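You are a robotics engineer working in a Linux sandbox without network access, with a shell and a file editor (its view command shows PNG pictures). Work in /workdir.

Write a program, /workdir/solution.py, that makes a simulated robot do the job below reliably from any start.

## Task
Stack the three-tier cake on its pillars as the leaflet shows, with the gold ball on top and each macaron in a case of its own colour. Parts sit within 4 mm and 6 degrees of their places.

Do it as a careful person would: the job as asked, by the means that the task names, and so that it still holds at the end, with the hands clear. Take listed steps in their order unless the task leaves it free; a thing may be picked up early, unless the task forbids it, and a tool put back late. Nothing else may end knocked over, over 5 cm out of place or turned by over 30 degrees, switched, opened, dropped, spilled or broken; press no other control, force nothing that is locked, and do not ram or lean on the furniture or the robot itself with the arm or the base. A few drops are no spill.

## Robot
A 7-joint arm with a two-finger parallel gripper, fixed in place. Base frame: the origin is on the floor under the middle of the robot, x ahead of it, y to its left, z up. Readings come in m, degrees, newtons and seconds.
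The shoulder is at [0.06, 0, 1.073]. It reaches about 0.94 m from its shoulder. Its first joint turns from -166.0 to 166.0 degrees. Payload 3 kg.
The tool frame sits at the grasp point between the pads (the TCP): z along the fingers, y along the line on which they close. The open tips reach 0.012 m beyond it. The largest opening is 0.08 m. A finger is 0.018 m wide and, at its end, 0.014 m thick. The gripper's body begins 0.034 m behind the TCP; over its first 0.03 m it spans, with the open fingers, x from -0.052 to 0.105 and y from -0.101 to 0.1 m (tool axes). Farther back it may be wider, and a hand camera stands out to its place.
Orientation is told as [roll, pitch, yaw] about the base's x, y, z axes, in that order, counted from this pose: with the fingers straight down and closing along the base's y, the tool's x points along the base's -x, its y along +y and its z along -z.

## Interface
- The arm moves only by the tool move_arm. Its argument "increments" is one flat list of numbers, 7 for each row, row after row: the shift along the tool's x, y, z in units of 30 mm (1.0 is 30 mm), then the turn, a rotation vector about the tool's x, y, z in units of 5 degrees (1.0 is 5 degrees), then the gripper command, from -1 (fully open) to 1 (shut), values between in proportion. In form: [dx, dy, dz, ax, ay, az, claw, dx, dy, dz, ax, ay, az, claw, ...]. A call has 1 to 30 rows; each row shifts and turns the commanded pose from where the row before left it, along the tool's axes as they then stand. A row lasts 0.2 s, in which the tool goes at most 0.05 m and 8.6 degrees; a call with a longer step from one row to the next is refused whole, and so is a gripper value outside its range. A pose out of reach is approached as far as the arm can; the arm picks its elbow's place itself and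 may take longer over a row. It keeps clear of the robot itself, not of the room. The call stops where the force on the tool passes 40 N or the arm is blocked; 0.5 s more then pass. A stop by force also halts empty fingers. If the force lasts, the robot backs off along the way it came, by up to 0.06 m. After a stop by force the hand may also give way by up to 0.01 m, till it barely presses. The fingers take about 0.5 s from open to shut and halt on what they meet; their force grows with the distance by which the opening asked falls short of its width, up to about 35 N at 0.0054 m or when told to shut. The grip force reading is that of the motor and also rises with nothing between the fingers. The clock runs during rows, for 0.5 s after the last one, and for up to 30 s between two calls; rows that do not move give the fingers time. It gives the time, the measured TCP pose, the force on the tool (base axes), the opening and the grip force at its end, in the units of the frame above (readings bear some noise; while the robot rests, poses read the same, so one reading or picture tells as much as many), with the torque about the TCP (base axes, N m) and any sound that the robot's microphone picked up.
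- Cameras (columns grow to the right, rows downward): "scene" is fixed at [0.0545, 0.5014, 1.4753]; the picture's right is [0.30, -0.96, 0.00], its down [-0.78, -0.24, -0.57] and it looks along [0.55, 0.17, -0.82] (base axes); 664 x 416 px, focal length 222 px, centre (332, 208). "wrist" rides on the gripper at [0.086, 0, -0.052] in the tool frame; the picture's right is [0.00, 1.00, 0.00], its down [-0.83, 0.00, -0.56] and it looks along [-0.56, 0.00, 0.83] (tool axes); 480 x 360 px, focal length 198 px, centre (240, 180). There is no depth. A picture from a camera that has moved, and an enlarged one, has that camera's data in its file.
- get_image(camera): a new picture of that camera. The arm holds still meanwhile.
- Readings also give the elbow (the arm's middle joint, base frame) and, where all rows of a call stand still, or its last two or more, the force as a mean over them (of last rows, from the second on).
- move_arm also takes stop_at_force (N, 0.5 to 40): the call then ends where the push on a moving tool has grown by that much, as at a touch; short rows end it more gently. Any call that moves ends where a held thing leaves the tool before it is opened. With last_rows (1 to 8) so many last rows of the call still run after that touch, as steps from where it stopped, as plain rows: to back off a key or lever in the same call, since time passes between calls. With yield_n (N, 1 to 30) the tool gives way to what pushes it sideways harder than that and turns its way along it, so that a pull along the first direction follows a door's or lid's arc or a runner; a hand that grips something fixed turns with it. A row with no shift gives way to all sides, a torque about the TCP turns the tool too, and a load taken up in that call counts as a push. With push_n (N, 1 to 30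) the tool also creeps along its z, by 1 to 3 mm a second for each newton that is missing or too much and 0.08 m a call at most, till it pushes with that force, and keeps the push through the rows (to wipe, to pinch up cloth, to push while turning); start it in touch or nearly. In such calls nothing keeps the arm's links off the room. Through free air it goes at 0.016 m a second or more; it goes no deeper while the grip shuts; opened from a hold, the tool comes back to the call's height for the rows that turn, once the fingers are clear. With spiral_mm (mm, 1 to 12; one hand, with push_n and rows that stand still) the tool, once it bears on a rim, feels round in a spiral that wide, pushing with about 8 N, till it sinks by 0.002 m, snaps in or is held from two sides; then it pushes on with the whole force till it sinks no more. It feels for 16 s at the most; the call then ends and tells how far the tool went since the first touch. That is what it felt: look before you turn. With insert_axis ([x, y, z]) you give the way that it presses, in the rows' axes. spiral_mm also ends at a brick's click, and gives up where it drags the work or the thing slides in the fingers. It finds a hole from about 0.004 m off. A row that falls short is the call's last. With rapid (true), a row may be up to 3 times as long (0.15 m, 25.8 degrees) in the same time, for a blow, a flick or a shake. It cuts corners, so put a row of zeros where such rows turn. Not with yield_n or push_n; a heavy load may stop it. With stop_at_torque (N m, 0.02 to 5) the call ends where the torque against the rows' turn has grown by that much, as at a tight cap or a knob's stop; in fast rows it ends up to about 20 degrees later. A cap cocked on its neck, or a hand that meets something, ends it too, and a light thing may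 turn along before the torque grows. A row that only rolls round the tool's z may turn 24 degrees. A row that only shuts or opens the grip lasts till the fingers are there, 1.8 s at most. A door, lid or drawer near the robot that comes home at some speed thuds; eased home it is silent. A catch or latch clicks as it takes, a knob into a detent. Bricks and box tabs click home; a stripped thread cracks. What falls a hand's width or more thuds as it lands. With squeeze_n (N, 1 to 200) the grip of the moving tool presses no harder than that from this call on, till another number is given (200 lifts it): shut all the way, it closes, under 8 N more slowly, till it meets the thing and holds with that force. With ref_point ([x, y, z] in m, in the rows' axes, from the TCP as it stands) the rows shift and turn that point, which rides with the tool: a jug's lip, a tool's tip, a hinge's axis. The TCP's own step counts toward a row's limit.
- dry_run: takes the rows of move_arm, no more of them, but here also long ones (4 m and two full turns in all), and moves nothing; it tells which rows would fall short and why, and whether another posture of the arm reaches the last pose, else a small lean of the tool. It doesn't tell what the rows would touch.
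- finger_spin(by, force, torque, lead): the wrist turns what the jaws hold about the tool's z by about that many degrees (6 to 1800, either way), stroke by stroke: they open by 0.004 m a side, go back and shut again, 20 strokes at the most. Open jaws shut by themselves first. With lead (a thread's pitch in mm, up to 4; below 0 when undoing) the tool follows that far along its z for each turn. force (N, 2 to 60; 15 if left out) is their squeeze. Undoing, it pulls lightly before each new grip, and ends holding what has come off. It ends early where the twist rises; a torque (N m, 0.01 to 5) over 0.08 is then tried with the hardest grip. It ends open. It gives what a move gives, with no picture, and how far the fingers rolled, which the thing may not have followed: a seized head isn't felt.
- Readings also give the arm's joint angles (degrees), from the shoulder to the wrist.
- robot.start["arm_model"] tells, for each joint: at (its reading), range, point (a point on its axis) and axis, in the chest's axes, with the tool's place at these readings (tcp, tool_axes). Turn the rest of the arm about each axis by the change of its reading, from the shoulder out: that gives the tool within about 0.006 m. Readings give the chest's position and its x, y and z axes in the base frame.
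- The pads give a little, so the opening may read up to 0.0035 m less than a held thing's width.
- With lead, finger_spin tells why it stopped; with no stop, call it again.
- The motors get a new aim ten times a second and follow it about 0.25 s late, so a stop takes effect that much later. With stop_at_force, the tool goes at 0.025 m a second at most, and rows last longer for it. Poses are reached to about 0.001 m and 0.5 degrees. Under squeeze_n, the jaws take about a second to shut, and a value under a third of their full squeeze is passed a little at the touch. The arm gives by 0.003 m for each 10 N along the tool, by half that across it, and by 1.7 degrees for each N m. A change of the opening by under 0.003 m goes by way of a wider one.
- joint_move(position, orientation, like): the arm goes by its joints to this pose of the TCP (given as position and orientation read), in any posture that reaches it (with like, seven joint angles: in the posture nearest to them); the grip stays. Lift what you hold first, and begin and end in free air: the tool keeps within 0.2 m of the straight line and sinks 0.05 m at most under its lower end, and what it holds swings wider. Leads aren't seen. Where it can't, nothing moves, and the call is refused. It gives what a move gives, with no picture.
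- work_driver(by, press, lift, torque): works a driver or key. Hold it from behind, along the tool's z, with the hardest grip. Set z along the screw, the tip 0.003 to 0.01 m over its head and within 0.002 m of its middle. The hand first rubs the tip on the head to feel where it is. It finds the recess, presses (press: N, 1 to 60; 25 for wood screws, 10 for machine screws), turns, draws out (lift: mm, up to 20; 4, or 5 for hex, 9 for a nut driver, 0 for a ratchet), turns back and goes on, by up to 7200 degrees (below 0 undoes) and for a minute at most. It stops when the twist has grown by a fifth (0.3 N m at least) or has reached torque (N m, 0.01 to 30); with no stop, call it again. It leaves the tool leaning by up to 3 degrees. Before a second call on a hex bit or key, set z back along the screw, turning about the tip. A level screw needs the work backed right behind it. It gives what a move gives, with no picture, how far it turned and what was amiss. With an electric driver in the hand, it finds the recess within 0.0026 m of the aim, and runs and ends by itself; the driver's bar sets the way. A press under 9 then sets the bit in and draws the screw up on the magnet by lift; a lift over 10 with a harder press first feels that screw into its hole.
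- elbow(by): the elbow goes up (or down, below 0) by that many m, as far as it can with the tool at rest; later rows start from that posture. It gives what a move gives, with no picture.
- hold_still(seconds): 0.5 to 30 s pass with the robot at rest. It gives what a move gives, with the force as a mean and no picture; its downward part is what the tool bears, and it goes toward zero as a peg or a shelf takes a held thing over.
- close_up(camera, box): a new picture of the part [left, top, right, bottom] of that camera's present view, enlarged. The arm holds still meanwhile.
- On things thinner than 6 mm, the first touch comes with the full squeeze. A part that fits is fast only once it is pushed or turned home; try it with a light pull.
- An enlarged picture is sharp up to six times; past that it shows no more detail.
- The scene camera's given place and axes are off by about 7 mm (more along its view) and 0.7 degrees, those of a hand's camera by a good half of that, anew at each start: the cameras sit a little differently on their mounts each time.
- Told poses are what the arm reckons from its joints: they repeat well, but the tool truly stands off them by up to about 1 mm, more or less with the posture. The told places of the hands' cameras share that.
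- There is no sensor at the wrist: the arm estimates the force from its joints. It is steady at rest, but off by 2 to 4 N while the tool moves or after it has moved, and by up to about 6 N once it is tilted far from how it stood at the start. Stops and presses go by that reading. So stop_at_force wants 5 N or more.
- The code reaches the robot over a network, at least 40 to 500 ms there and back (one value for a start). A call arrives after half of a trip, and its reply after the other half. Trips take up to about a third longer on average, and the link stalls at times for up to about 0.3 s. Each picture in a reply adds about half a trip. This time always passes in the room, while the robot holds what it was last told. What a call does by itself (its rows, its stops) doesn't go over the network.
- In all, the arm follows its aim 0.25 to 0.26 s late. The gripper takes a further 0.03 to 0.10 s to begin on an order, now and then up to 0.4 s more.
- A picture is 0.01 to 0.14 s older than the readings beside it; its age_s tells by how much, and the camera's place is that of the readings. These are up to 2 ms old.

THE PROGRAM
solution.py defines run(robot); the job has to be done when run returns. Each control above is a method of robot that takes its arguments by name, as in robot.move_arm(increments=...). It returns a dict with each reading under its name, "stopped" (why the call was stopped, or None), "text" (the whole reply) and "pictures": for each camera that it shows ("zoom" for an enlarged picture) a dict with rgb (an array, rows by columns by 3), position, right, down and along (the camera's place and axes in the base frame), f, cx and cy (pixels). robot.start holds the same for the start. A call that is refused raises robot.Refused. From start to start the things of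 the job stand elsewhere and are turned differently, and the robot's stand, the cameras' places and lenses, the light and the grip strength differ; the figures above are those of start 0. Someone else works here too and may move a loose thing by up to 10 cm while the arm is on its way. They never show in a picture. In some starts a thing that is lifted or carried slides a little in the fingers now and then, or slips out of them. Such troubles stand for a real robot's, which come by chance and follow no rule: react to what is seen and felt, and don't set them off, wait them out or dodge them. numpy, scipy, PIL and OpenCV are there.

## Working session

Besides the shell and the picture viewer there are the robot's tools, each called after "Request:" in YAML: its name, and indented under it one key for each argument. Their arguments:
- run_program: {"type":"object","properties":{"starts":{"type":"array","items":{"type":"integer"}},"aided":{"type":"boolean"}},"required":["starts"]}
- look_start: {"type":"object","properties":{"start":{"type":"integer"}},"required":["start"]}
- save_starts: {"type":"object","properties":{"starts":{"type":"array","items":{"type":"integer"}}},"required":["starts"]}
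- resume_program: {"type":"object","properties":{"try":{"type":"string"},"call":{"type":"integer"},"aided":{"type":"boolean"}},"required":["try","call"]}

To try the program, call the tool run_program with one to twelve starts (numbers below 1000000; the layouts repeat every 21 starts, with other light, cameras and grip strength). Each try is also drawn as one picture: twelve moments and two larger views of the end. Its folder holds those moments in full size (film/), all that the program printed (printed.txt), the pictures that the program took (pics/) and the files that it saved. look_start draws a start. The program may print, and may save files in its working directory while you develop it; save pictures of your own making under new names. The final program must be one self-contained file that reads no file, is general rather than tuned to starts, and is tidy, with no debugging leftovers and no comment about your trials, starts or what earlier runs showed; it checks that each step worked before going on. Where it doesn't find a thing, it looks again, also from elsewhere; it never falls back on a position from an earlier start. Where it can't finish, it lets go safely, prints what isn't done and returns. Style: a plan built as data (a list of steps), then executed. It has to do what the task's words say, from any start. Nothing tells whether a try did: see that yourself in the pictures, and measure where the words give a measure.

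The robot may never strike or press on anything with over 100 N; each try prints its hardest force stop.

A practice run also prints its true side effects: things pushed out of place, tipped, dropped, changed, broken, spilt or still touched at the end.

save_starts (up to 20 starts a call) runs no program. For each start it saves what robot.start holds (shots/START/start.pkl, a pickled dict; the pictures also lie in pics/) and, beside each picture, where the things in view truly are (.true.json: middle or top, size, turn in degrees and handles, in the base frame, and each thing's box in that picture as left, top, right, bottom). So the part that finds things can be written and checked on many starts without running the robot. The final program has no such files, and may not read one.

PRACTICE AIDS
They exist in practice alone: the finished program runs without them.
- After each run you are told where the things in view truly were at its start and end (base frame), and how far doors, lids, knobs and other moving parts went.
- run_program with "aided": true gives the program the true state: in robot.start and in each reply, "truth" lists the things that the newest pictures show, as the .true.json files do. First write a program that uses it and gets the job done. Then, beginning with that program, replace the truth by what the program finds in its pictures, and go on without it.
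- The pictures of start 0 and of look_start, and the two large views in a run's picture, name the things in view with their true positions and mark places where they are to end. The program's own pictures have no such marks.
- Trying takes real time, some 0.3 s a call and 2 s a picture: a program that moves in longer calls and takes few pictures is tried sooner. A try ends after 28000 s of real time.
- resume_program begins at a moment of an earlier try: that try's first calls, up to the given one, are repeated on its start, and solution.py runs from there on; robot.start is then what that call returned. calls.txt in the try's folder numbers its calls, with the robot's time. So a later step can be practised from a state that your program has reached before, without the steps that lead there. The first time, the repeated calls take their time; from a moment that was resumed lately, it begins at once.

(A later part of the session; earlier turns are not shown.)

```bash
cd /workdir; cat src/70_job.py
```

```text
# -------------------------------------------------------------------------------------------- plan

@dataclass(frozen=True)
class Step:
    """Put a part on a tier: its seat is in that tier's frame, and it sinks into the seat by the depth."""
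    label: str
    shape: Shape
    base: Tier
    seat: Pose
    depth: float


def make_plan(cases):
    """The leaflet's steps in their order; the sockets far from the robot are filled first."""
    def storey(base, pillar, tier):
        pillars = [Step(f"{pillar.name} {k} into the {base.name}", pillar, base, base.socket_floors[socket], base.socket_depth)
                   for k, socket in enumerate((0, 1, 3, 2), 1)]
        height = base.height - base.socket_depth + pillar.length - tier.CUP_DEPTH
        return pillars + [Step(f"{tier.name} onto the {pillar.name}s", tier, base, Pose(height * Z), tier.CUP_DEPTH)]

    return [
        *(Step(f"{colour} macaron into case {k}", MACARONS[colour], BOTTOM, Pose(place), BOTTOM.CASE_DEPTH)
          for k, (colour, place) in enumerate(cases, 1)),
        *storey(BOTTOM, LONG, MIDDLE),
        *storey(MIDDLE, SHORT, TOP),
        Step("gold ball into the top tier", BALL, TOP, TOP.socket_floors[0], TOP.socket_depth),
    ]


# --------------------------------------------------------------------------------------------- job

class Job:
    ATTEMPTS, SEARCHES = 8, 3
    SURVEY = [(0.0, -0.05, 0.08, 36), (0.2, -0.02, 0.08, 36), (0.28, 0.0, 0.0, 18), (0.1, 0.08, 0.0, 18),
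              (-0.1, 0.08, 0.0, 18), (-0.27, 0.1, 0.0, 18), (-0.38, -0.08, 0.0, 18)]
    NUDGES = 1e-3 * np.array([(0, 0, 0), (2, 0, 0), (-2, 0, 0), (0, 2, 0), (0, -2, 0), (4, 0, 0), (-4, 0, 0)])

    def __init__(self, robot):
        self.robot, self.scene = robot, Scene(robot.start)
        self.hand = Hand(robot, self.scene)
        self.arm, self.taken_from, self.failures = self.hand.arm, None, 0

    def seat(self, step):
        return self.scene.tier(step.base).pose @ step.seat

    # Finding things

    def cake_guesses(self):
        for picture in self.robot.start["pictures"].values():
            yield from spot_cake(View(picture, Lens(np.median(picture["rgb"].reshape(-1, 3), axis=0))), self.scene.counter)
        for direction in (0, 45, 90, -45, -90):
            yield from spot_cake(self.hand.view_from_above(SHOULDER + 0.5 * heading(direction)), self.scene.counter)

    def find_cake(self):
        """The bottom tier's rough pose, with its first socket the farthest, and an enlarged view of it from above."""
        for guess in self.cake_guesses():
            view = self.hand.view_from_above(guess)
            for centre in spot_cake(view, self.scene.counter):
                self.hand.lens.white = counter_colour(view, centre)
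                view = self.hand.close_up(Thing(BOTTOM, Pose(centre)))
                for pose in spot_sockets(BOTTOM, view, Map(centre + BOTTOM.height * Z, 0.12, 0.001), 0.25):
                    return max(BOTTOM.variants(pose), key=lambda variant: apart(variant(X), SHOULDER)), view
        raise Trouble("the bottom tier isn't in sight")

    def socket_views(self, cake):
        views = []
        for side, pitch, back, height in ((0, 30, 0.0, 0.26), (0, -12, 0.22, 0.26), (0, 0, 0.09, 0.125), (-85, 10, 0.1, 0.26),
                                          (-85, 0, 0.08, 0.125), (90, 10, 0.1, 0.26), (90, 0, 0.08, 0.125), (170, 0, 0.12, 0.2)):
            yaw = azimuth(cake.p) + side
            with suppress(NoWay):
                self.hand.travel(camera_at(cake((BOTTOM.height + height) * Z) - back * heading(yaw), hand_axes(yaw, pitch)))
                views.append(self.hand.close_up(Thing(SOCKETS, cake)))
        return views

    def survey(self):
        """Calibrates the camera and notes what stands where."""
        scene, self.hand.lens.mount = self.scene, Pose()
        cake, overhead = self.find_cake()
        scene.built = [Thing(BOTTOM, cake)]
        scene.built[0].pose = calibrate(self.hand.lens, self.socket_views(cake), cake)
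        scene.counter, scene.cases = scene.cake.p[2], read_cases(overhead, scene.cake)
        outward, height = heading(azimuth(scene.cake.p)), 0.46 - 0.03 * (self.failures % 3)
        views = [self.hand.view_from_above(scene.cake.p + left * np.cross(Z, outward) + beyond * outward, height - drop, pitch)
                 for left, beyond, drop, pitch in self.SURVEY]
        leaflet = find_leaflet(views, scene.cake)
        scene.fixtures = LEAFLET.solids(leaflet) if leaflet else []
        for view in views:
            scene.note_rack(view)
        scene.note_edges(views)
        for view in views:
            scene.note(view)

    def search(self, shape):
        """Looks over the counter, beginning under the hand, till all parts of a shape are accounted for."""
        scene, here = self.scene, flat(self.arm.pose.p) + self.scene.counter * Z
        for point in [here] + sorted(scene.districts(), key=lambda district: apart(district, here)):
            if not scene.missing(shape):
                return
            views = []
            for offset in 0.12 * heading(azimuth(point) + np.array([60, 180, 300]) + 40 * self.failures):
                with suppress(NoWay):
                    views.append(self.hand.view_from_above(point + offset, 0.42))
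                    scene.note(views[-1])
            for thing in scene.strays(shape, views, point) if scene.missing(shape) and len(views) > 1 else []:
                if scene.missing(shape):
                    scene.loose.append(thing)
                    self.examine(thing)

    def examine(self, thing):
        """Measures a part in an odd pose from two sides and gives the last view, or forgets it if it isn't there."""
        views, solids = [], self.scene.solids(thing)
        with suppress(NoWay):
            for slant in (18.0, 35.0):
                self.hand.look_at(thing, 0.16 + thing.shape.size, slant, views[-1].pose.p if views else None)
                views.append(self.hand.close_up(thing, 0.04))
            thing.pose, support = measure_stray(thing.shape, views, thing.pose, solids, 3)
            if support > thing.shape.sure and thing.pose(thing.shape.skin)[:, 2].min() > self.scene.counter - 0.005:
                return views[-1]
        self.scene.forget(thing)
        return None

    def remeasure(self, thing, views, least):
        """Corrects a loose part's pose, and tells whether the last view shows so much of it there."""
        solids = self.scene.solids(thing)
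        pose, _ = measure_loose(thing.shape, views, thing.pose, solids, 0.0045)
        if Gauge(thing.shape, views[-1:], solids).fit(pose, (1, 1, 1, 1, 1, 1), (0.0012,))[1] < least:
            return False
        thing.pose = pose
        return True

    def locate(self, shape):
        """A part of this shape, measured from close by, and the view of it; one that lies in the way comes first."""
        scene = self.scene
        for _ in range(5):
            self.search(shape)
            if not scene.parts(shape):
                break
            guess = min(scene.parts(shape), key=lambda thing: (
                thing in scene.racked, apart(thing.middle, scene.cake.p) > BOTTOM.BOARD, apart(thing.middle, SHOULDER)))
            try:
                self.hand.look_at(guess, 0.16 + shape.size)
            except NoWay:
                scene.forget(guess)
                continue
            scene.note(self.hand.picture())
            for thing in [thing for thing in scene.parts(shape) if apart(thing.middle, guess.middle) < 0.012]:
                view = self.hand.close_up(thing)
                view = view if self.remeasure(thing, [view], shape.sure) else self.examine(thing)
                if view:
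                    return thing, view
        raise Lost(f"no {shape.name} is in sight")

    def find_feet(self, thing):
        """Turns the top tier's pose to where its feet are; only low views show them."""
        views = []
        for _ in range(3):
            self.hand.look_at(thing, 0.2, 76.0, views[-1].pose.p if views else None)
            views.append(self.hand.close_up(thing))
            thing.pose, support = measure_feet(thing.shape, views, thing.pose, self.scene.solids(thing))
            if support > 0.5 and len(views) > 1:
                return
        raise Trouble("the top tier's feet aren't clear in the pictures")

    def track(self, base):
        """The pose of a tier of the cake, seen from over it; where the whole cake has been moved, that is noted."""
        solids = self.scene.solids(base) + self.hand.load.solids
        pose, support = Gauge(base.shape, [self.hand.close_up(base)], solids).fit(base.pose, (2.5, 2.5, 0.5, 0.2, 0.2, 1.0))
        if support > 0.45:
            return pose
        gauge = Gauge(BOTTOM, [self.hand.view_from_above(self.scene.cake.p, 0.42)])
        rough = gauge.changed(self.scene.cake, gauge.search(self.scene.cake, (span(120, 4), span(120, 4), [0], [0], [0], [0]), 0.004))
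        start = gauge.search(rough, (span(6, 2), span(6, 2), [0], [0], [0], span(44, 2)), 0.0015)
        pose, support = gauge.fit(rough, (10, 10, 0, 0, 0, 40), start=start)
        if support > 0.45 and apart(pose.p, self.scene.cake.p) > 0.003:
            self.scene.carry(self.scene.built, pose)
        raise Trouble(f"the {base.shape.name} isn't clear where it was")

    # Picking up

    def grip_costs(self, grips, shape, poses, solids):
        """The cost of each grip (second axis) on a part in each pose (first axis) and at each of its turns (third axis)."""
        hands = [variant @ grip.pose for pose in poses for grip in grips for variant in shape.variants(pose)]
        return self.hand.rate(hands, grips[0].opening, solids).reshape(len(poses), len(grips), -1) + [[grip.risk] for grip in grips]

    def pair_costs(self, grips, shape, poses, targets, solids):
        """Like grip_costs, with the cost of putting the part in the handiest of the targets added."""
        there = self.grip_costs(grips, shape, targets, solids).min(axis=(0, 2))
        return self.grip_costs(grips, shape, poses, solids) + there[:, None]

    def choose_grips(self, thing, grips, targets):
        """The grips, best first, by which a part can be taken and put in one of the targets; after failures, others get their turn."""
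        costs = self.pair_costs(grips, thing.shape, [thing.pose], targets, self.scene.solids(thing)).ravel()
        grips = thing.shape.all_of(grips)
        costs += 0.5 * self.hand.detour([thing.pose @ grip.pose for grip in grips])
        costs += np.random.default_rng(self.failures).uniform(0, max(self.failures - 1, 0), len(costs))
        return [grips[k] for k in cheapest(costs, 6)]

    def reach_for(self, thing, view, grips):
        """Brings the open fingers round a part in one of the grips, looking once more on the way, and gives that grip."""
        shape, arm = thing.shape, self.arm

        def before(grip, height):
            return (thing.pose @ grip.pose.shifted(grip.lead_in)).shifted(height * thing.way_out)

        if not grips:
            raise Trouble("the fingers have no room round it")
        try:
            grip = grips[self.hand.travel(*(before(grip, shape.hover) for grip in grips))]
        except NoWay:
            self.hand.barred += [thing.pose @ grip.pose for grip in grips]
            raise
        arm.set_opening(grip.opening, squeeze_n=200)
        if not self.remeasure(thing, [view, self.hand.close_up(thing)], 0.7 * shape.sure):
            raise Trouble("it is no longer where it was")
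        arm.move([before(grip, shape.hover)])
        arm.feel_to(before(grip, 0.0))
        if isinstance(shape, UpperTier):
            arm.move([before(grip, 0.0)], rest=2)
            if Gauge(self.hand.seen_as(shape), [self.hand.picture()]).fit(thing.pose, (1, 1, 1, 1, 1, 1), (0.0015,))[1] < 0.4:
                raise Trouble("it is no longer where it was")
            arm.feel_to(thing.pose @ grip.pose, 0.01)
        return grip

    def grasp(self, thing, view, grips):
        arm, grip = self.arm, self.reach_for(thing, view, grips)
        in_hand = Thing(thing.shape, arm.pose.inverse @ thing.pose)
        arm.squeeze(grip.squeeze)
        if not -0.006 < arm.opening - grip.width < 0.005:
            raise Trouble("the fingers didn't close on it")
        self.scene.forget(thing)
        self.hand.held, self.hand.grip, arm.held_width, self.taken_from = in_hand, grip, arm.opening, thing.pose

    def pick_up(self, thing, view, grips):
        """Takes a part and lifts it till it is clear of any hole."""
        self.grasp(thing, view, grips)
        lifts = np.outer(np.arange(0.045, 0.08, 0.01), thing.way_out)
        clear = clearance(thing.pose(thing.shape.skin) + lifts[:, None], self.scene.solids()) > 0.008
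        start = self.arm.aim
        self.arm.move([start.shifted(0.012 * thing.way_out)], 0.03)
        self.arm.move([start.shifted(lifts[clear.argmax()])], 0.06, rest=2)
        self.measure_held()

    def measure_held(self):
        """Corrects the pose of the part in the hand; a pillar slides along its own axis."""
        held, guess, view = self.hand.held, self.hand.load.pose, self.hand.close_up(self.hand.load)
        along = np.copysign(1, guess.axis @ view.tool.axis) * guess.axis if isinstance(held.shape, Pillar) else view.tool.axis
        gauge = Gauge(self.hand.seen_as(held.shape), [view], frame=swing(view.tool.axis, along) @ view.tool.R, pivot=held.pose.inverse.p)
        pose, support = gauge.fit(guess, held.shape.play)
        slid, slid_support = gauge.fit(gauge.hunt(guess, held.shape.slides), held.shape.play)
        if slid_support > support + 0.03:
            pose, support = slid, slid_support
        if support > 0.45:
            held.pose = self.arm.pose.inverse @ pose

    # Putting down

    def hover_over(self, targets, height):
        """Takes the held part over the handiest of some poses and their turns, and gives that pose."""
        held = self.hand.held
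        targets = [variant for target in targets for variant in held.shape.variants(target)]
        hands = [target @ held.pose.inverse for target in targets]
        order = cheapest(self.hand.rate(hands, self.hand.grip.release, self.scene.solids()) + 0.3 * self.hand.detour(hands), 5)
        return targets[order[self.hand.travel(*(hands[k].shifted(height * Z) for k in order))]]

    def lower(self, target, depth):
        """Lowers the held part till it is in the target pose or meets something, and tells whether it is there."""
        arm, shape, goal = self.arm, self.hand.held.shape, target @ self.hand.held.pose.inverse
        arm.move([goal.shifted(max(arm.aim.p[2] - goal.p[2], depth + 0.008) * Z)], 0.06)
        if arm.touch(goal.shifted((depth + 0.004) * Z), 7.0):
            return False
        if depth < 0.02:
            arm.touch(goal.shifted(-0.002 * Z), 7.0, 0.01)
            return arm.pose.p[2] - goal.p[2] < max(0.003, 0.3 * depth)
        arm.touch(goal.shifted((depth - 0.014) * Z), 7.0, 0.012)
        if arm.pose.p[2] - goal.p[2] > depth - 0.009:
            return False
        arm.set_opening(0.0, squeeze_n=4)
        arm.touch(goal, 7.0)
        return True

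    def let_go(self):
        """Opens the fingers round the held part, draws them off, and gives the part."""
        arm, thing, grip = self.arm, self.hand.load, self.hand.grip
        self.hand.held, arm.held_width = None, 0.0
        arm.set_opening(grip.release)
        arm.move([arm.aim.shifted(thing.pose.R @ grip.lead_in + 0.001 * Z)], 0.02)
        self.hand.rise(0.012, 0.04)
        self.hand.rise(thing.shape.hover, 0.1)
        arm.set_opening(FULL_OPENING)
        return thing

    def put_down(self, places):
        """Leaves the held part on the counter in one of the poses."""
        place = self.hover_over(places, 0.03)
        self.measure_held()
        self.lower(place, 0.006)
        self.scene.loose.append(self.let_go())

    def set_aside(self):
        """Leaves the held part on a free spot of the counter, or a tier where it was taken."""
        shape = self.hand.held.shape
        rests = [spin(yaw) @ shape.resting for yaw in range(0, 360, 45)] + [Pose()] * isinstance(shape, Pillar)
        places = [Pose(spot) @ rest for spot in self.scene.free_spots(self.hand.load) for rest in rests]
        self.put_down([self.taken_from] if isinstance(shape, Tier) else places)

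    # Moving parts on the counter

    def move_on_counter(self, thing, view, seat, turns, keep_off=()):
        """Puts a part down where, and turned so that, a grip that can seat it is possible."""
        shape, solids = thing.shape, self.scene.solids(thing)
        places = [upright(spot, yaw) @ shape.resting for spot in self.scene.free_spots(thing, keep_off) for yaw in turns]
        costs = self.pair_costs(shape.grips, shape, places, [seat], solids).min(axis=(1, 2)) + np.linspace(0, 1, len(places))
        places = [places[k] @ tip for k in cheapest(costs, 8) for tip in shape.tips]
        if not places:
            raise Trouble(f"there is no room to put the {shape.name} down")
        self.pick_up(thing, view, self.choose_grips(thing, shape.spare_grips, places))
        self.put_down(places)

    def slides(self, thing, places, costs, solids):
        """Pairs of a place and the best grip that slides a tier there past the solids, the best first."""
        plans, totals = [], []
        for k in cheapest(costs, 60):
            stages = [thing.pose.toward(places[k], share) for share in np.linspace(0, 1, 7)]
            grips = thing.shape.sliding_grips(thing.pose, places[k], -self.scene.front.R[:, 1])
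            efforts = [grip.risk + self.hand.rate([thing.pose @ grip.pose.shifted(grip.lead_in)] + [stage @ grip.pose for stage in stages],
                                                  grip.opening, solids).max() for grip in grips]
            plans += [(places[k], grips[best]) for best in cheapest(efforts, 1)]
            totals += [costs[k] + efforts[best] for best in cheapest(efforts, 1)]
        return [plans[k] for k in np.argsort(totals)]

    def slides_to_edge(self, thing, seat, solids):
        """Slides after which a tier overhangs the counter so that a grip can seat it."""
        scene, start, shape = self.scene, thing.pose, thing.shape
        spots = scene.front([(along, shape.tuck - 0.017, 0.0) for along in scene.front.inverse(start.p)[0] + span(0.27, 0.015)])
        spots = spots[(scene.side.inverse(spots)[:, 1] > shape.rim) & scene.can_slide(thing, spots, solids)]
        places = [upright(spot, start.yaw + by) for spot in spots for by in shape.twists]
        if not places:
            return []
        costs = self.pair_costs(shape.grips, shape, places, [seat], solids).min(axis=(1, 2))
        costs = (costs + [6 * apart(place.p, seat.p) + place.gap(start)[1] / 90 for place in places]).reshape(len(spots), -1)
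        costs[costs > np.sort(costs, axis=1)[:, :3][:, -1:]] = np.inf
        return self.slides(thing, places, costs.ravel(), solids)

    def slide_aside(self, thing, lane, margin, seat):
        """The best slide that takes a tier out of a lane, to a place from which it can later be got to the edge, or None."""
        scene, solids = self.scene, self.scene.solids(thing)
        spots = Map(thing.pose.p, 0.25, 0.015).points.reshape(-1, 3)
        room = clearance(spots[:, None] + 0.02 * Z, solids + lane, 0.2) - thing.shape.rim
        fit = (room > margin) & (scene.inland(spots) > 0.038) & scene.can_slide(thing, spots, solids)
        costs = (4 * np.linalg.norm(spots - thing.pose.p, axis=1) + 4 * np.linalg.norm(spots - seat.p, axis=1)
                 - 30 * np.minimum(room, 0.04) - 20 * np.minimum(scene.inland(spots), 0.07))
        plans = self.slides(thing, [upright(spot, thing.pose.yaw) for spot in spots[fit]], costs[fit], solids)
        return next((plan for plan in plans[:8] if self.slides_to_edge(Thing(thing.shape, plan[0]), seat, scene.solids(*scene.loose))), None)

    def slide(self, thing, view, place, grip):
        """Slides a tier over the counter to a place."""
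        (self.push if isinstance(thing.shape, PushedTier) else self.draw)(thing, view, place, grip)

    def push(self, thing, view, place, grip):
        self.reach_for(thing, view, [grip])
        self.arm.touch(place @ grip.pose, 18.0)
        thing.pose = self.arm.pose @ grip.pose.inverse
        self.arm.move([self.arm.aim.shifted(thing.pose.R @ grip.lead_in)], 0.03)
        self.hand.rise(thing.shape.hover, 0.1)
        self.arm.set_opening(FULL_OPENING)

    def draw(self, thing, view, place, grip):
        self.grasp(thing, view, [grip])
        for stage in (thing.pose.toward(place, 0.7), place):
            hand = (stage @ self.hand.held.pose.inverse).p
            turned = turn(Z, stage.yaw - self.hand.load.pose.yaw) @ self.arm.aim.R
            self.arm.move([Pose([*hand[:2], self.arm.aim.p[2]], turned)], 0.05, rest=2)
            self.measure_held()
        self.scene.loose.append(self.let_go())

    def lanes(self, thing, seat):
        """For each of some slides to the counter's edge past the fixed things, the solids that the tier and the hand sweep."""
        lanes = {}
        for place, grip in self.slides_to_edge(thing, seat, self.scene.solids(*self.scene.loose)):
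            stages = [thing.pose.toward(place, share) for share in np.linspace(0, 1, 12)]
            hands = [Block(stage @ grip.pose, (-0.025, -0.1, -0.09), (0.025, 0.1, -0.03)) for stage in stages]
            lanes.setdefault(tuple(place.p), solids_of(Thing(thing.shape, stage) for stage in stages) + hands)
        return list(lanes.values())

    def clear_way(self, thing, seat):
        """Moves the loose part that is most in a tier's way to the counter's edge."""
        others, lanes = [other for other in self.scene.loose if other is not thing], self.lanes(thing, seat)
        if others and lanes:
            other, view = self.locate(min(others, key=lambda other: clearance(other.pose(other.shape.skin), lanes[0], 1.0)).shape)
            higher_seat = seat.shifted(0.1 * Z)
            if not isinstance(other.shape, Tier):
                return self.move_on_counter(other, view, higher_seat, [other.pose.yaw], lanes[0])
            for margin, lane in itertools.product((0.022, 0.012), lanes):
                if plan := self.slide_aside(other, lane, margin, higher_seat):
                    self.slide(other, view, *plan)
                    return self.locate(other.shape)
        raise Trouble("it has no free way to the counter's edge")

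    # Seating

    def place(self, step):
        """Puts the held part into its seat, feeling round for it if it meets an edge."""
        base, height = self.scene.tier(step.base), step.depth + step.shape.headroom
        seat = base.pose.inverse @ self.hover_over([self.seat(step)], height)
        for nudge in self.NUDGES[:step.shape.tries] @ turn(Z, bearing(self.arm.aim.R[:, 0])).T:
            self.measure_held()
            target = (self.track(base) @ seat).shifted(nudge)
            if step.shape is BALL:
                self.arm.move([(target @ self.hand.held.pose.inverse).shifted((step.depth + 0.008) * Z)], 0.04, rest=2)
                self.measure_held()
            if self.lower(target, step.depth):
                self.let_go()
                return
            self.arm.move([self.arm.aim.shifted(0.005 * Z), (target @ self.hand.held.pose.inverse).shifted(height * Z)], 0.06, rest=2)
        raise Trouble("it doesn't go into its seat")

    def sits(self, step, thing, distance, lean):
        """Whether a part is so near its seat; a seated ball's stick is hidden, and so is its lean."""
        off = np.linalg.norm(self.seat(step).inverse(thing.middle) - step.shape.middle)
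        return off < distance and abs(wrap(thing.pose.lean, 180 if step.shape.reversible else 360)) < (45 if step.shape is BALL else lean)

    def inspect(self, step):
        """Looks from up to three sides whether the part sits in its seat; if so, it counts as built."""
        shape, thing = step.shape, Thing(step.shape, self.seat(step))
        self.scene.loose.append(thing)
        views, solids = [self.hand.close_up(thing, 0.025)], self.scene.solids(thing)
        for _ in range(2):
            self.hand.look_at(thing, *((0.15, 22.0) if shape is BALL else (0.14 + shape.size, 45.0)), views[-1].pose.p)
            views.append(self.hand.close_up(thing, 0.025))
            thing.pose, support = Gauge(shape, views, solids).fit(self.seat(step), (3, 3, 3, 3, 3, 2))
            if shape is BALL:
                thing.pose = find_stick(views, thing.pose, solids)
            if support > 0.8 * shape.sure and self.sits(step, thing, 0.0036, 5.0):
                self.scene.forget(thing)
                self.scene.built.append(thing)
                return
        raise Trouble("it doesn't sit right")

    def fetch(self, step):
        """Picks a part up in a grip that can seat it, unless it lies in its seat; where there is no such grip, it is moved first."""
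        shape, seat = step.shape, self.seat(step)
        for _ in range(6):
            thing, view = self.locate(shape)
            if shape is TOP:
                self.find_feet(thing)
            if self.sits(step, thing, 0.0028, 3.5):
                return self.scene.forget(thing)
            if grips := self.choose_grips(thing, shape.grips, [seat]):
                return self.pick_up(thing, view, grips)
            if not isinstance(shape, Tier):
                self.move_on_counter(thing, view, seat, range(0, 360, 30))
            elif plans := self.slides_to_edge(thing, seat, self.scene.solids(thing)):
                self.slide(thing, view, *plans[0])
            else:
                self.clear_way(thing, seat)
        raise Trouble("there is no way to grip it")

    # Carrying out the plan

    def do(self, step):
        if self.hand.held and (self.hand.held.shape is not step.shape or self.failures % 2 == 0):
            self.set_aside()
        if not self.hand.held:
            self.fetch(step)
        if self.hand.held:
            self.place(step)
        self.inspect(step)

    def recover(self, trouble):
        """Gets the hand clear of whatever it was at."""
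        if isinstance(trouble, Slipped):
            self.hand.held, self.arm.held_width = None, 0.0
        if self.hand.held:
            self.hand.rise(0.02)
        else:
            self.arm.set_opening(self.arm.opening + 0.007)
            if angle_between(self.arm.aim.axis, -Z) > 80:
                self.arm.move([self.arm.aim @ Pose(-0.035 * Z)], 0.03)
            self.hand.rise(0.06)
            self.arm.set_opening(FULL_OPENING)
        self.hand.settle()

    def attempt(self, label, action, *arguments):
        """Tries an action till it works, and tells whether it did."""
        troubles, self.hand.barred = [], []
        while len(troubles) < self.ATTEMPTS and sum(isinstance(trouble, Lost) for trouble in troubles) < self.SEARCHES:
            self.failures = len(troubles)
            try:
                if troubles:
                    self.recover(troubles[-1])
                action(*arguments)
                return True
            except (Trouble, ValueError, self.robot.Refused) as trouble:
                print(f"{label}: {trouble}")
                troubles.append(trouble)
        with suppress(Trouble, self.robot.Refused):
            self.recover(troubles[-1])
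        return False

    def withdraw(self):
        """Puts down whatever is still held and takes the hand away from the cake."""
        if self.hand.held:
            self.set_aside()
        self.hand.travel(*(Pose(flat(SHOULDER) + 0.3 * heading(yaw) + 1.08 * Z, hand_axes(yaw)) for yaw in (0, -30, 30)))


def run(robot):
    job = Job(robot)
    plan = make_plan(job.scene.cases) if job.attempt("survey", job.survey) else None
    while plan and job.attempt(plan[0].label, job.do, plan[0]):
        plan.pop(0)
    job.attempt("withdrawing", job.withdraw)
    if plan is None:
        print("Nothing is done: the things on the counter weren't found.")
    else:
        print("Not done: " + "; ".join(step.label for step in plan) if plan else "The cake is stacked.")
```

```bash
cd /workdir; cat src/30_motion.py src/60_hand.py
```

```text
# -------------------------------------------------------------------------------------- kinematics

def azimuth(point):
    return float(bearing(point - SHOULDER))


def angles_round(axis, a, b):
    """The turns about axes from directions a to directions b, which are square to them."""
    return np.degrees(np.arctan2(np.sum(axis * np.cross(a, b), axis=-1), np.sum(a * b, axis=-1)))


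def spun(a, axis, angles):
    """Directions turned about axes that are square to them."""
    cos, sin, _ = heading(angles).T[..., None]
    return cos * a + sin * np.cross(axis, a)


class Postures:
    """The arm's joint angles and links for tool poses, to rank them before the robot is asked.

    The elbow is straight over the line from shoulder to wrist, or swivelled round it; the angles hold for the former.
    The robot's stand is in the wrist's way, and the camera's pole on it bounds the first joint.
    """
    UPPER_ARM, FOREARM, WRIST_OFFSET, HAND, LINK_RADIUS = 0.3266, 0.3928, 0.088, 0.21, 0.06
    SHOULDER_BEND, WRIST_BEND = 14.6, 12.1
    FOREARM_BALLS = ((0.37, 0.0), (0.3, 0.0), (0.22, 0.0), (0.15, 0.05), (0.075, 0.06), (0.0, 0.075), (0.0, 0.0))
    LOW, HIGH = np.array([[-158, -93, -158, 39, -158, -27, -205], [141, 93, 158, 168, 158, 173, 115]])
    STAND = Block(Pose(), (-0.22, -0.13, 0.0), (0.16, 0.23, 0.745))

    def __init__(self, poses, swivel=0.0):
        R = np.array([pose.R for pose in poses])
        fingers = R[:, :, 2]
        wrist = flange = np.array([pose.p for pose in poses]) - self.HAND * fingers - SHOULDER
        for _ in range(4):
            reach, out = np.clip(np.linalg.norm(wrist, axis=1), 0.1, 0.719), unit(wrist)
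            at_shoulder, at_wrist = (np.degrees(np.arccos((reach ** 2 + a ** 2 - b ** 2) / (2 * reach * a)))
                                     for a, b in itertools.permutations((self.UPPER_ARM, self.FOREARM)))
            side = spun(unit(np.cross(Z, out)), out, swivel)
            along = spun(out, side, at_wrist + self.WRIST_BEND)
            hinge = unit(np.cross(along, fingers))
            hinge[np.sum(hinge * side, axis=1) < -0.85] *= -1
            wrist = flange - self.WRIST_OFFSET * np.cross(fingers, hinge)
        lift = np.degrees(np.arccos(out[:, 2])) - at_shoulder - self.SHOULDER_BEND
        self.angles = np.column_stack([
            bearing(out), lift, 0 * lift, at_shoulder + at_wrist + self.SHOULDER_BEND + self.WRIST_BEND, angles_round(along, side, hinge),
            angles_round(hinge, along, fingers), wrap(angles_round(fingers, hinge, R[:, :, 1]) + 45.0) - 45.0])
        self.links = SHOULDER + np.stack([wrist - back * along + aside * hinge for back, aside in self.FOREARM_BALLS] + [flange], axis=1)

    @property
    def bent(self):
        """Whether the elbow stays clear of full stretch, where it could flip over, as well as at the first pose."""
        return self.angles[:, 3].min() >= min(self.LOW[3], self.angles[0, 3])

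    @property
    def strain(self):
        """Grows as a posture nears a joint's limit, full stretch, the stand or the wrist's singular line; infinite past a limit."""
        q, gap = self.angles, clearance(self.links, [self.STAND], 0.12) - self.LINK_RADIUS - 0.008
        room = np.column_stack([np.minimum(q - self.LOW, self.HIGH - q) / 25, gap / 0.025])
        return (np.square(np.maximum(1 - room, 0)).sum(axis=1) + 4 * np.square(np.maximum(1 - np.abs(q[:, 5]) / 25, 0))
                + np.square(q[:, 4] / 110) + np.where(room.min(axis=1) < 0, np.inf, 0.0))


def winding(pose):
    """The hand's yaw, counted on past a half turn as the wrist's range has it."""
    q = Postures([pose]).angles[0]
    by_joints = q[0] - q[4] - q[6]
    return by_joints + wrap(bearing(-swing(pose.axis, -Z) @ pose.R[:, 0]) - by_joints)


def line(start, goal, step=0.02):
    """Poses on a straight way on which the wrist doesn't wind past its limits and a load stays level."""
    yaw = winding(goal) - winding(start)
    unwound = Pose(goal.p, turn(Z, -yaw) @ goal.R)
    distance, angle = start.gap(unwound)
    count = max(1, int(np.ceil(max(distance / step, max(angle, abs(yaw)) / 10))))
    poses = [start.toward(unwound, k / count) for k in range(1, count + 1)]
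    return [pose.turned(turn(Z, yaw * k / count), pose.p) for k, pose in enumerate(poses, 1)]


# --------------------------------------------------------------------------------------------- arm

class Arm:
    """Moves the tool along lists of poses and keeps track of the pose last commanded."""

    def __init__(self, robot):
        self.robot = robot
        self.claw = max(-1.0, 1 - 2 * robot.start["opening"] / FULL_OPENING)
        self.held_width = 0.0
        self.read(robot.start)
        self.home, self.aim, self.readings = self.pose, self.pose, 1

    def read(self, reply):
        R = Rotation.from_euler("xyz", reply["orientation"], degrees=True).as_matrix()
        self.pose = Pose(reply["position"], R @ FINGERS_DOWN)
        self.opening, self.joints = reply["opening"], np.array(reply["joint angles"])

    def rows(self, path):
        return [float(v) for a, b in zip([self.aim] + path, path)
                for v in (*(a.R.T @ (b.p - a.p) / 0.03), *(turn_vector(a.R.T @ b.R) / 5), self.claw)]

    def can_follow(self, path):
        picks = np.unique(np.linspace(0, len(path) - 1, 30).round().astype(int))
        try:
            return "would fall short" not in self.robot.dry_run(increments=self.rows([path[k] for k in picks]))
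        except self.robot.Refused:
            return False

    def paced(self, path, speed):
        """One pose for each row, starting and ending gently."""
        knots = [self.aim] + path
        efforts = [max(d / (0.2 * speed), a / min(8.0, 50 * speed), 1e-9)
                   for d, a in (p.gap(q) for p, q in zip(knots, path))]
        marks = np.concatenate([[0.0], np.cumsum(efforts)])
        count = int(np.ceil(marks[-1])) + (2 if marks[-1] > 1 else 0)
        pace = np.minimum(np.minimum(np.arange(1, count + 1), np.arange(count, 0, -1)), 2.5) if count > 3 else np.ones(count)
        places = np.interp(np.cumsum(pace) / pace.sum() * marks[-1], marks, np.arange(len(knots)))
        legs = np.minimum(places.astype(int), len(path) - 1)
        return [knots[leg].toward(knots[leg + 1], place - leg) for leg, place in zip(legs, places)]

    def follow(self, path, speed=0.18, rest=0, **options):
        """Runs through the poses; gives the reason where the robot stopped early."""
        poses = self.paced(path, speed)
        poses += [poses[-1]] * rest
        for first in range(0, len(poses), 30):
            chunk = poses[first:first + 30]
            reply = self.robot.move_arm(increments=self.rows(chunk), **options)
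            self.read(reply)
            self.aim, self.readings = (self.pose, 1) if reply["stopped"] else (chunk[-1], self.readings)
            if self.held_width and (self.opening < 0.4 * self.held_width or "left the tool" in str(reply["stopped"])):
                raise Slipped("it slipped from the fingers")
            if reply["stopped"]:
                return reply["stopped"]
        self.readings = min(self.readings + 1, 4)
        self.aim = self.aim.toward(self.pose, 1.0 if self.aim.gap(self.pose)[0] > 0.004 else 1 / self.readings)
        return None

    def move(self, path, speed=0.18, rest=0):
        stopped = self.follow(path, speed, rest)
        if stopped:
            raise Trouble(f"the arm was stopped: {stopped}")

    def touch(self, goal, force, speed=0.025):
        """Goes straight toward a pose and tells whether the tool met something first."""
        return self.follow([goal], speed, stop_at_force=force) is not None

    def feel_to(self, goal, speed=0.025):
        """Goes gently to a pose that should be free."""
        self.touch(goal, 7.0, speed)
        if self.pose.gap(goal)[0] > 0.003:
            raise Trouble("the fingers met something on the way")

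    @property
    def askew(self):
        """Whether the elbow has swivelled or the wrist has flipped on the way."""
        return abs(self.joints[2]) > 20 or self.joints[3] < 28 or abs(self.joints[4] - Postures([self.aim]).angles[0, 4]) > 70

    def pose_at(self, joints):
        pose, model, chest = self.home, self.robot.start["arm_model"], self.robot.start["chest position"]
        for point, axis, change in list(zip(model["point"], model["axis"], joints - model["at"]))[::-1]:
            pose = pose.turned(turn(axis, change), np.add(chest, point))
        return pose

    def go_by_joints(self, goal, like):
        """Tells whether the robot went to the pose."""
        orientation = Rotation.from_matrix(goal.R @ FINGERS_DOWN).as_euler("xyz", degrees=True)
        try:
            self.read(self.robot.joint_move(position=goal.p.tolist(), orientation=orientation.tolist(), like=like.tolist()))
        except self.robot.Refused:
            return False
        self.aim, self.readings = self.pose, 1
        return True

    def raise_elbow(self):
        with suppress(self.robot.Refused):
            self.read(self.robot.elbow(by=0.3))

    def set_opening(self, width, **options):
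        self.claw = float(np.clip(1 - 2 * width / FULL_OPENING, -1, 1))
        self.read(self.robot.move_arm(increments=self.rows([self.aim]), **options))

    def squeeze(self, force):
        """Shuts the fingers with at most that force and gives it time to build up."""
        self.set_opening(0.0, squeeze_n=force)
        self.read(self.robot.move_arm(increments=self.rows([self.aim] * 4)))

# -------------------------------------------------------------------------------------------- hand

class Hand:
    """Plans and makes the moves of the hand, its camera and what it holds, clear of the scene."""

    def __init__(self, robot, scene):
        self.robot, self.scene, self.arm = robot, scene, Arm(robot)
        self.lens = Lens(np.median(robot.start["pictures"]["wrist"]["rgb"].reshape(-1, 3), axis=0))
        self.held = self.grip = None
        self.barred = []

    @property
    def load(self):
        """The held part where it is now; its pose in self.held is in the tool's frame."""
        return Thing(self.held.shape, self.arm.pose @ self.held.pose)

    def skin(self):
        load = [self.held.pose(self.held.shape.skin)] if self.held else []
        return np.vstack([HAND_SKIN, finger_skin(self.arm.opening)] + load)

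    def seen_as(self, shape):
        """What the hand camera sees of a part between the fingers."""
        return Profile(shape) if isinstance(shape, UpperTier) and angle_between(self.arm.pose.axis, -Z) > 60 else shape

    def room(self, poses, skin, solids, floor=0.0):
        """How far the skin stays from the solids, and from a floor over the counter, in each pose."""
        points = np.array([pose(skin) for pose in poses]).reshape(-1, len(skin), 3)
        return np.minimum(clearance(points, solids), self.scene.above_counter(points).min(axis=1) - floor)

    def elbow_room(self, poses, solids):
        """How far the arm's links stay from the solids and the counter, however the elbow swivels on the way."""
        links = np.concatenate([Postures(poses, swivel).links for swivel in (-30, 0, 30)], axis=1)
        return np.minimum(clearance(links, solids, 0.12), self.scene.above_counter(links).min(axis=1)) - Postures.LINK_RADIUS

    def strain(self, poses):
        """The arm's strain in each pose; being near the scene camera adds to it."""
        postures = Postures(poses)
        return postures.strain + 2.0 * (clearance(postures.links, [self.scene.scene_camera], 0.1) < Postures.LINK_RADIUS)

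    def rate(self, poses, opening, solids):
        """The cost of working in each pose with the fingers at an opening; poses to which no way was found are barred."""
        places, axes = np.array([pose.p for pose in poses]), np.array([pose.R for pose in poses])
        costs = self.strain(poses) + np.square(np.degrees(np.arccos(np.clip(-axes[:, 2, 2], -1, 1))) / 45)
        for pose in self.barred:
            costs[(np.linalg.norm(places - pose.p, axis=1) < 0.025) & (np.linalg.norm(axes - pose.R, axis=(1, 2)) < 0.3)] = np.inf
        for gauge, least, ample in ((lambda left: self.room(left, finger_skin(opening), solids, -0.001), 0.001, 0.008),
                                    (lambda left: self.room(left, HAND_SKIN, solids), 0.003, 0.025),
                                    (lambda left: self.elbow_room(left, solids), 0.005, 0.04)):
            left = np.flatnonzero(np.isfinite(costs))
            if len(left):
                room = gauge([poses[k] for k in left])
                costs[left] += np.where(room > least, 3 * np.square(np.maximum(1 - room / ample, 0)), np.inf)
        return costs

    def detour(self, poses):
        """How long the way to each pose is, roughly."""
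        q = Postures([self.arm.aim] + poses).angles
        return np.linalg.norm([pose.p - self.arm.aim.p for pose in poses], axis=1) / 0.5 + np.abs(q[1:, 6] - q[0, 6]) / 300

    def routes(self, goal, margin):
        """Ways that clear the scene: the straight one, and the lowest ones up, across and down, some of them bowed."""
        start, skin, solids = self.arm.aim, self.skin(), self.scene.solids()

        def room(poses, floor=0.0):
            return np.minimum(self.room(poses, skin, solids, floor), self.elbow_room(poses, solids))

        def raised(end, height, pull):
            radius = apart(end.p, SHOULDER)
            outward = np.clip(radius - pull, min(radius, 0.42), max(radius, 0.68)) - radius
            return end.shifted(max(height - end.p[2], 0) * Z + outward * unit(flat(end.p - SHOULDER)))

        ends = np.minimum(room([start, goal]), margin) - 0.003
        direct = line(start, goal)
        distance, angle = start.gap(goal)
        floor, least = (0.0, ends.min()) if distance < 0.03 and angle < 15 else (0.03, margin)
        if room(direct, floor).min() > least:
            yield direct
        for pull in (0.0, 0.08, -0.06, 0.18):
            for height in np.arange(min(start.p[2], goal.p[2]), CEILING + 0.02, 0.02):
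                a, b = (raised(end, height, pull) for end in (start, goal))
                legs = line(start, a), line(a, b), line(b, goal)
                if room([a] + legs[1], 0.03).min() > margin and all(room(leg).min() > end for leg, end in zip(legs[::2], ends)):
                    yield legs[0] + legs[1] + legs[2]
                    break

    def ways(self, goals):
        """The numbers of the goals with ways to them that the arm can follow; ways that strain the wrist come last."""
        for easy, margins in ((True, (0.02, 0.008)), (False, (0.012,))):
            for (number, goal), margin in itertools.product(enumerate(goals), margins):
                for path in self.routes(goal, margin):
                    postures = Postures(path)
                    if postures.bent and np.isfinite(postures.strain).all() == easy and self.arm.can_follow(path):
                        yield number, path

    def travel(self, *goals):
        """Goes to the first of the poses to which there is a way, and gives its number."""
        found = next(self.ways(goals), None) or (self.unbend() and next(self.ways(goals), None))
        if not found:
            raise NoWay("there is no clear way to the next pose")
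        self.arm.move(found[1], self.held.shape.speed if self.held else Shape.speed, rest=2)
        self.settle()
        return found[0]

    def swing_to(self, goal):
        """Goes by the joints to a pose in the plain posture, if the hand sweeps through free air; tells whether it did."""
        like = Postures([goal]).angles[0]
        sweep = [self.arm.pose_at(joints) for joints in np.linspace(self.arm.joints, like, 25)]
        room = self.room(sweep, self.skin(), self.scene.solids())
        return room.min() > min(0.04, max(room[0] - 0.002, 0.015)) and self.arm.go_by_joints(goal, like)

    def unbend(self):
        """Takes the wrist out of a backward bend, from which straight ways run into its limits; tells whether it did."""
        here = self.arm.aim
        goals = [Pose(here.p + up * Z + out * heading(azimuth(here.p)), hand_axes(winding(here) + yaw))
                 for up, out, yaw in itertools.product((0.06, 0.14, 0.24), (0.0, -0.08, 0.08), (0, -40, 40))]
        return self.arm.joints[5] < 15 and any(
            self.swing_to(goal) for goal, cost in zip(goals, self.viewing_costs(goals)) if cost < 1.0)

    def settle(self):
        """Brings the arm back to its plain posture; going by the joints does it fully, but sways the tool."""
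        if self.arm.askew and (self.held or not self.swing_to(self.arm.aim)):
            self.arm.raise_elbow()

    def rise(self, height, speed=0.06):
        self.arm.move([self.arm.aim.shifted(min(height, CEILING - self.arm.aim.p[2]) * Z)], speed)

    def picture(self):
        return View(self.robot.get_image(camera="wrist")["pictures"]["wrist"], self.lens, self.arm.opening)

    def close_up(self, thing, margin=0.014):
        """An enlarged picture of the part of the view that holds a thing."""
        camera = self.arm.pose @ CAMERA @ self.lens.mount
        whole = self.robot.start["pictures"]["wrist"]
        size = np.array(whole["rgb"].shape[1::-1])
        local = camera.inverse(thing.pose(thing.shape.skin))
        pixels = np.clip(size / 2 + whole["f"] * local[:, :2] / np.maximum(local[:, 2:], 0.01), 0, size)
        border = margin * whole["f"] / max(np.median(local[:, 2]), 0.08)
        half = size / 2 * np.clip(((np.ptp(pixels, axis=0) + 2 * border) / size).max(), 1 / 6, 1)
        centre = np.clip((pixels.min(axis=0) + pixels.max(axis=0)) / 2, half, size - half)
        reply = self.robot.close_up(camera="wrist", box=[int(round(v)) for v in (*(centre - half), *(centre + half))])
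        return View(reply["pictures"]["zoom"], self.lens, self.arm.opening)

    def viewing_costs(self, poses):
        solids = self.scene.solids()
        room = np.minimum(self.room(poses, self.skin(), solids), self.elbow_room(poses, solids))
        return np.where((room > 0.022) & (np.array([pose.p[2] for pose in poses]) <= CEILING), self.strain(poses), np.inf)

    def look_at(self, thing, distance=0.22, slant=18.0, avoid=None):
        """Brings the camera to where it has a free view of a thing, if asked from another side than before."""
        point, poses, costs = thing.middle, [], []
        for side, off_axis, steeper, farther in itertools.product(range(-90, 200, 30), (12, 26, 42, 56), (-12, 0, 8), (1.0, 1.35)):
            yaw, angle = azimuth(point) + side, slant + steeper
            back = np.cos(np.radians(angle)) * Z - np.sin(np.radians(angle)) * heading(yaw)
            poses.append(camera_at(point + distance * farther * back, hand_axes(yaw, off_axis - angle)))
            costs.append(abs(steeper) * slant / 700 + farther + abs(off_axis - 26) / 50
                         + (2 * (angle_between(back, avoid - point) < 15) if avoid is not None else 0))
        costs = np.array(costs) + self.detour(poses) + self.viewing_costs(poses)
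        marks, others, order = thing.pose(thing.shape.skin[::3]), self.scene.solids(thing), cheapest(costs, 60)
        for k in order:
            costs[k] += 6 * hidden(marks, poses[k](CAMERA.p), others).mean()
        self.travel(*(poses[k] for k in sorted(order, key=costs.__getitem__)[:5]))

    def view_from_above(self, point, height=0.46, pitch=18):
        """A wide view from over a point, or from as near to it as the arm gets."""
        direction, radius = azimuth(point), np.clip(apart(point, SHOULDER), 0.3, 0.62)
        choices = np.array(list(itertools.product((0.0, -0.04, -0.08, -0.13, 0.05), (0.0, -0.04, 0.04), (0, -30, 30))))
        poses = [camera_at(flat(SHOULDER) + (radius + out) * heading(direction) + (self.scene.counter + height + up) * Z,
                           hand_axes(direction + side, pitch)) for out, up, side in choices]
        self.travel(*(poses[k] for k in cheapest(np.abs(choices) @ [30, 40, 0.05] + self.viewing_costs(poses), 5)))
        return self.picture()
```

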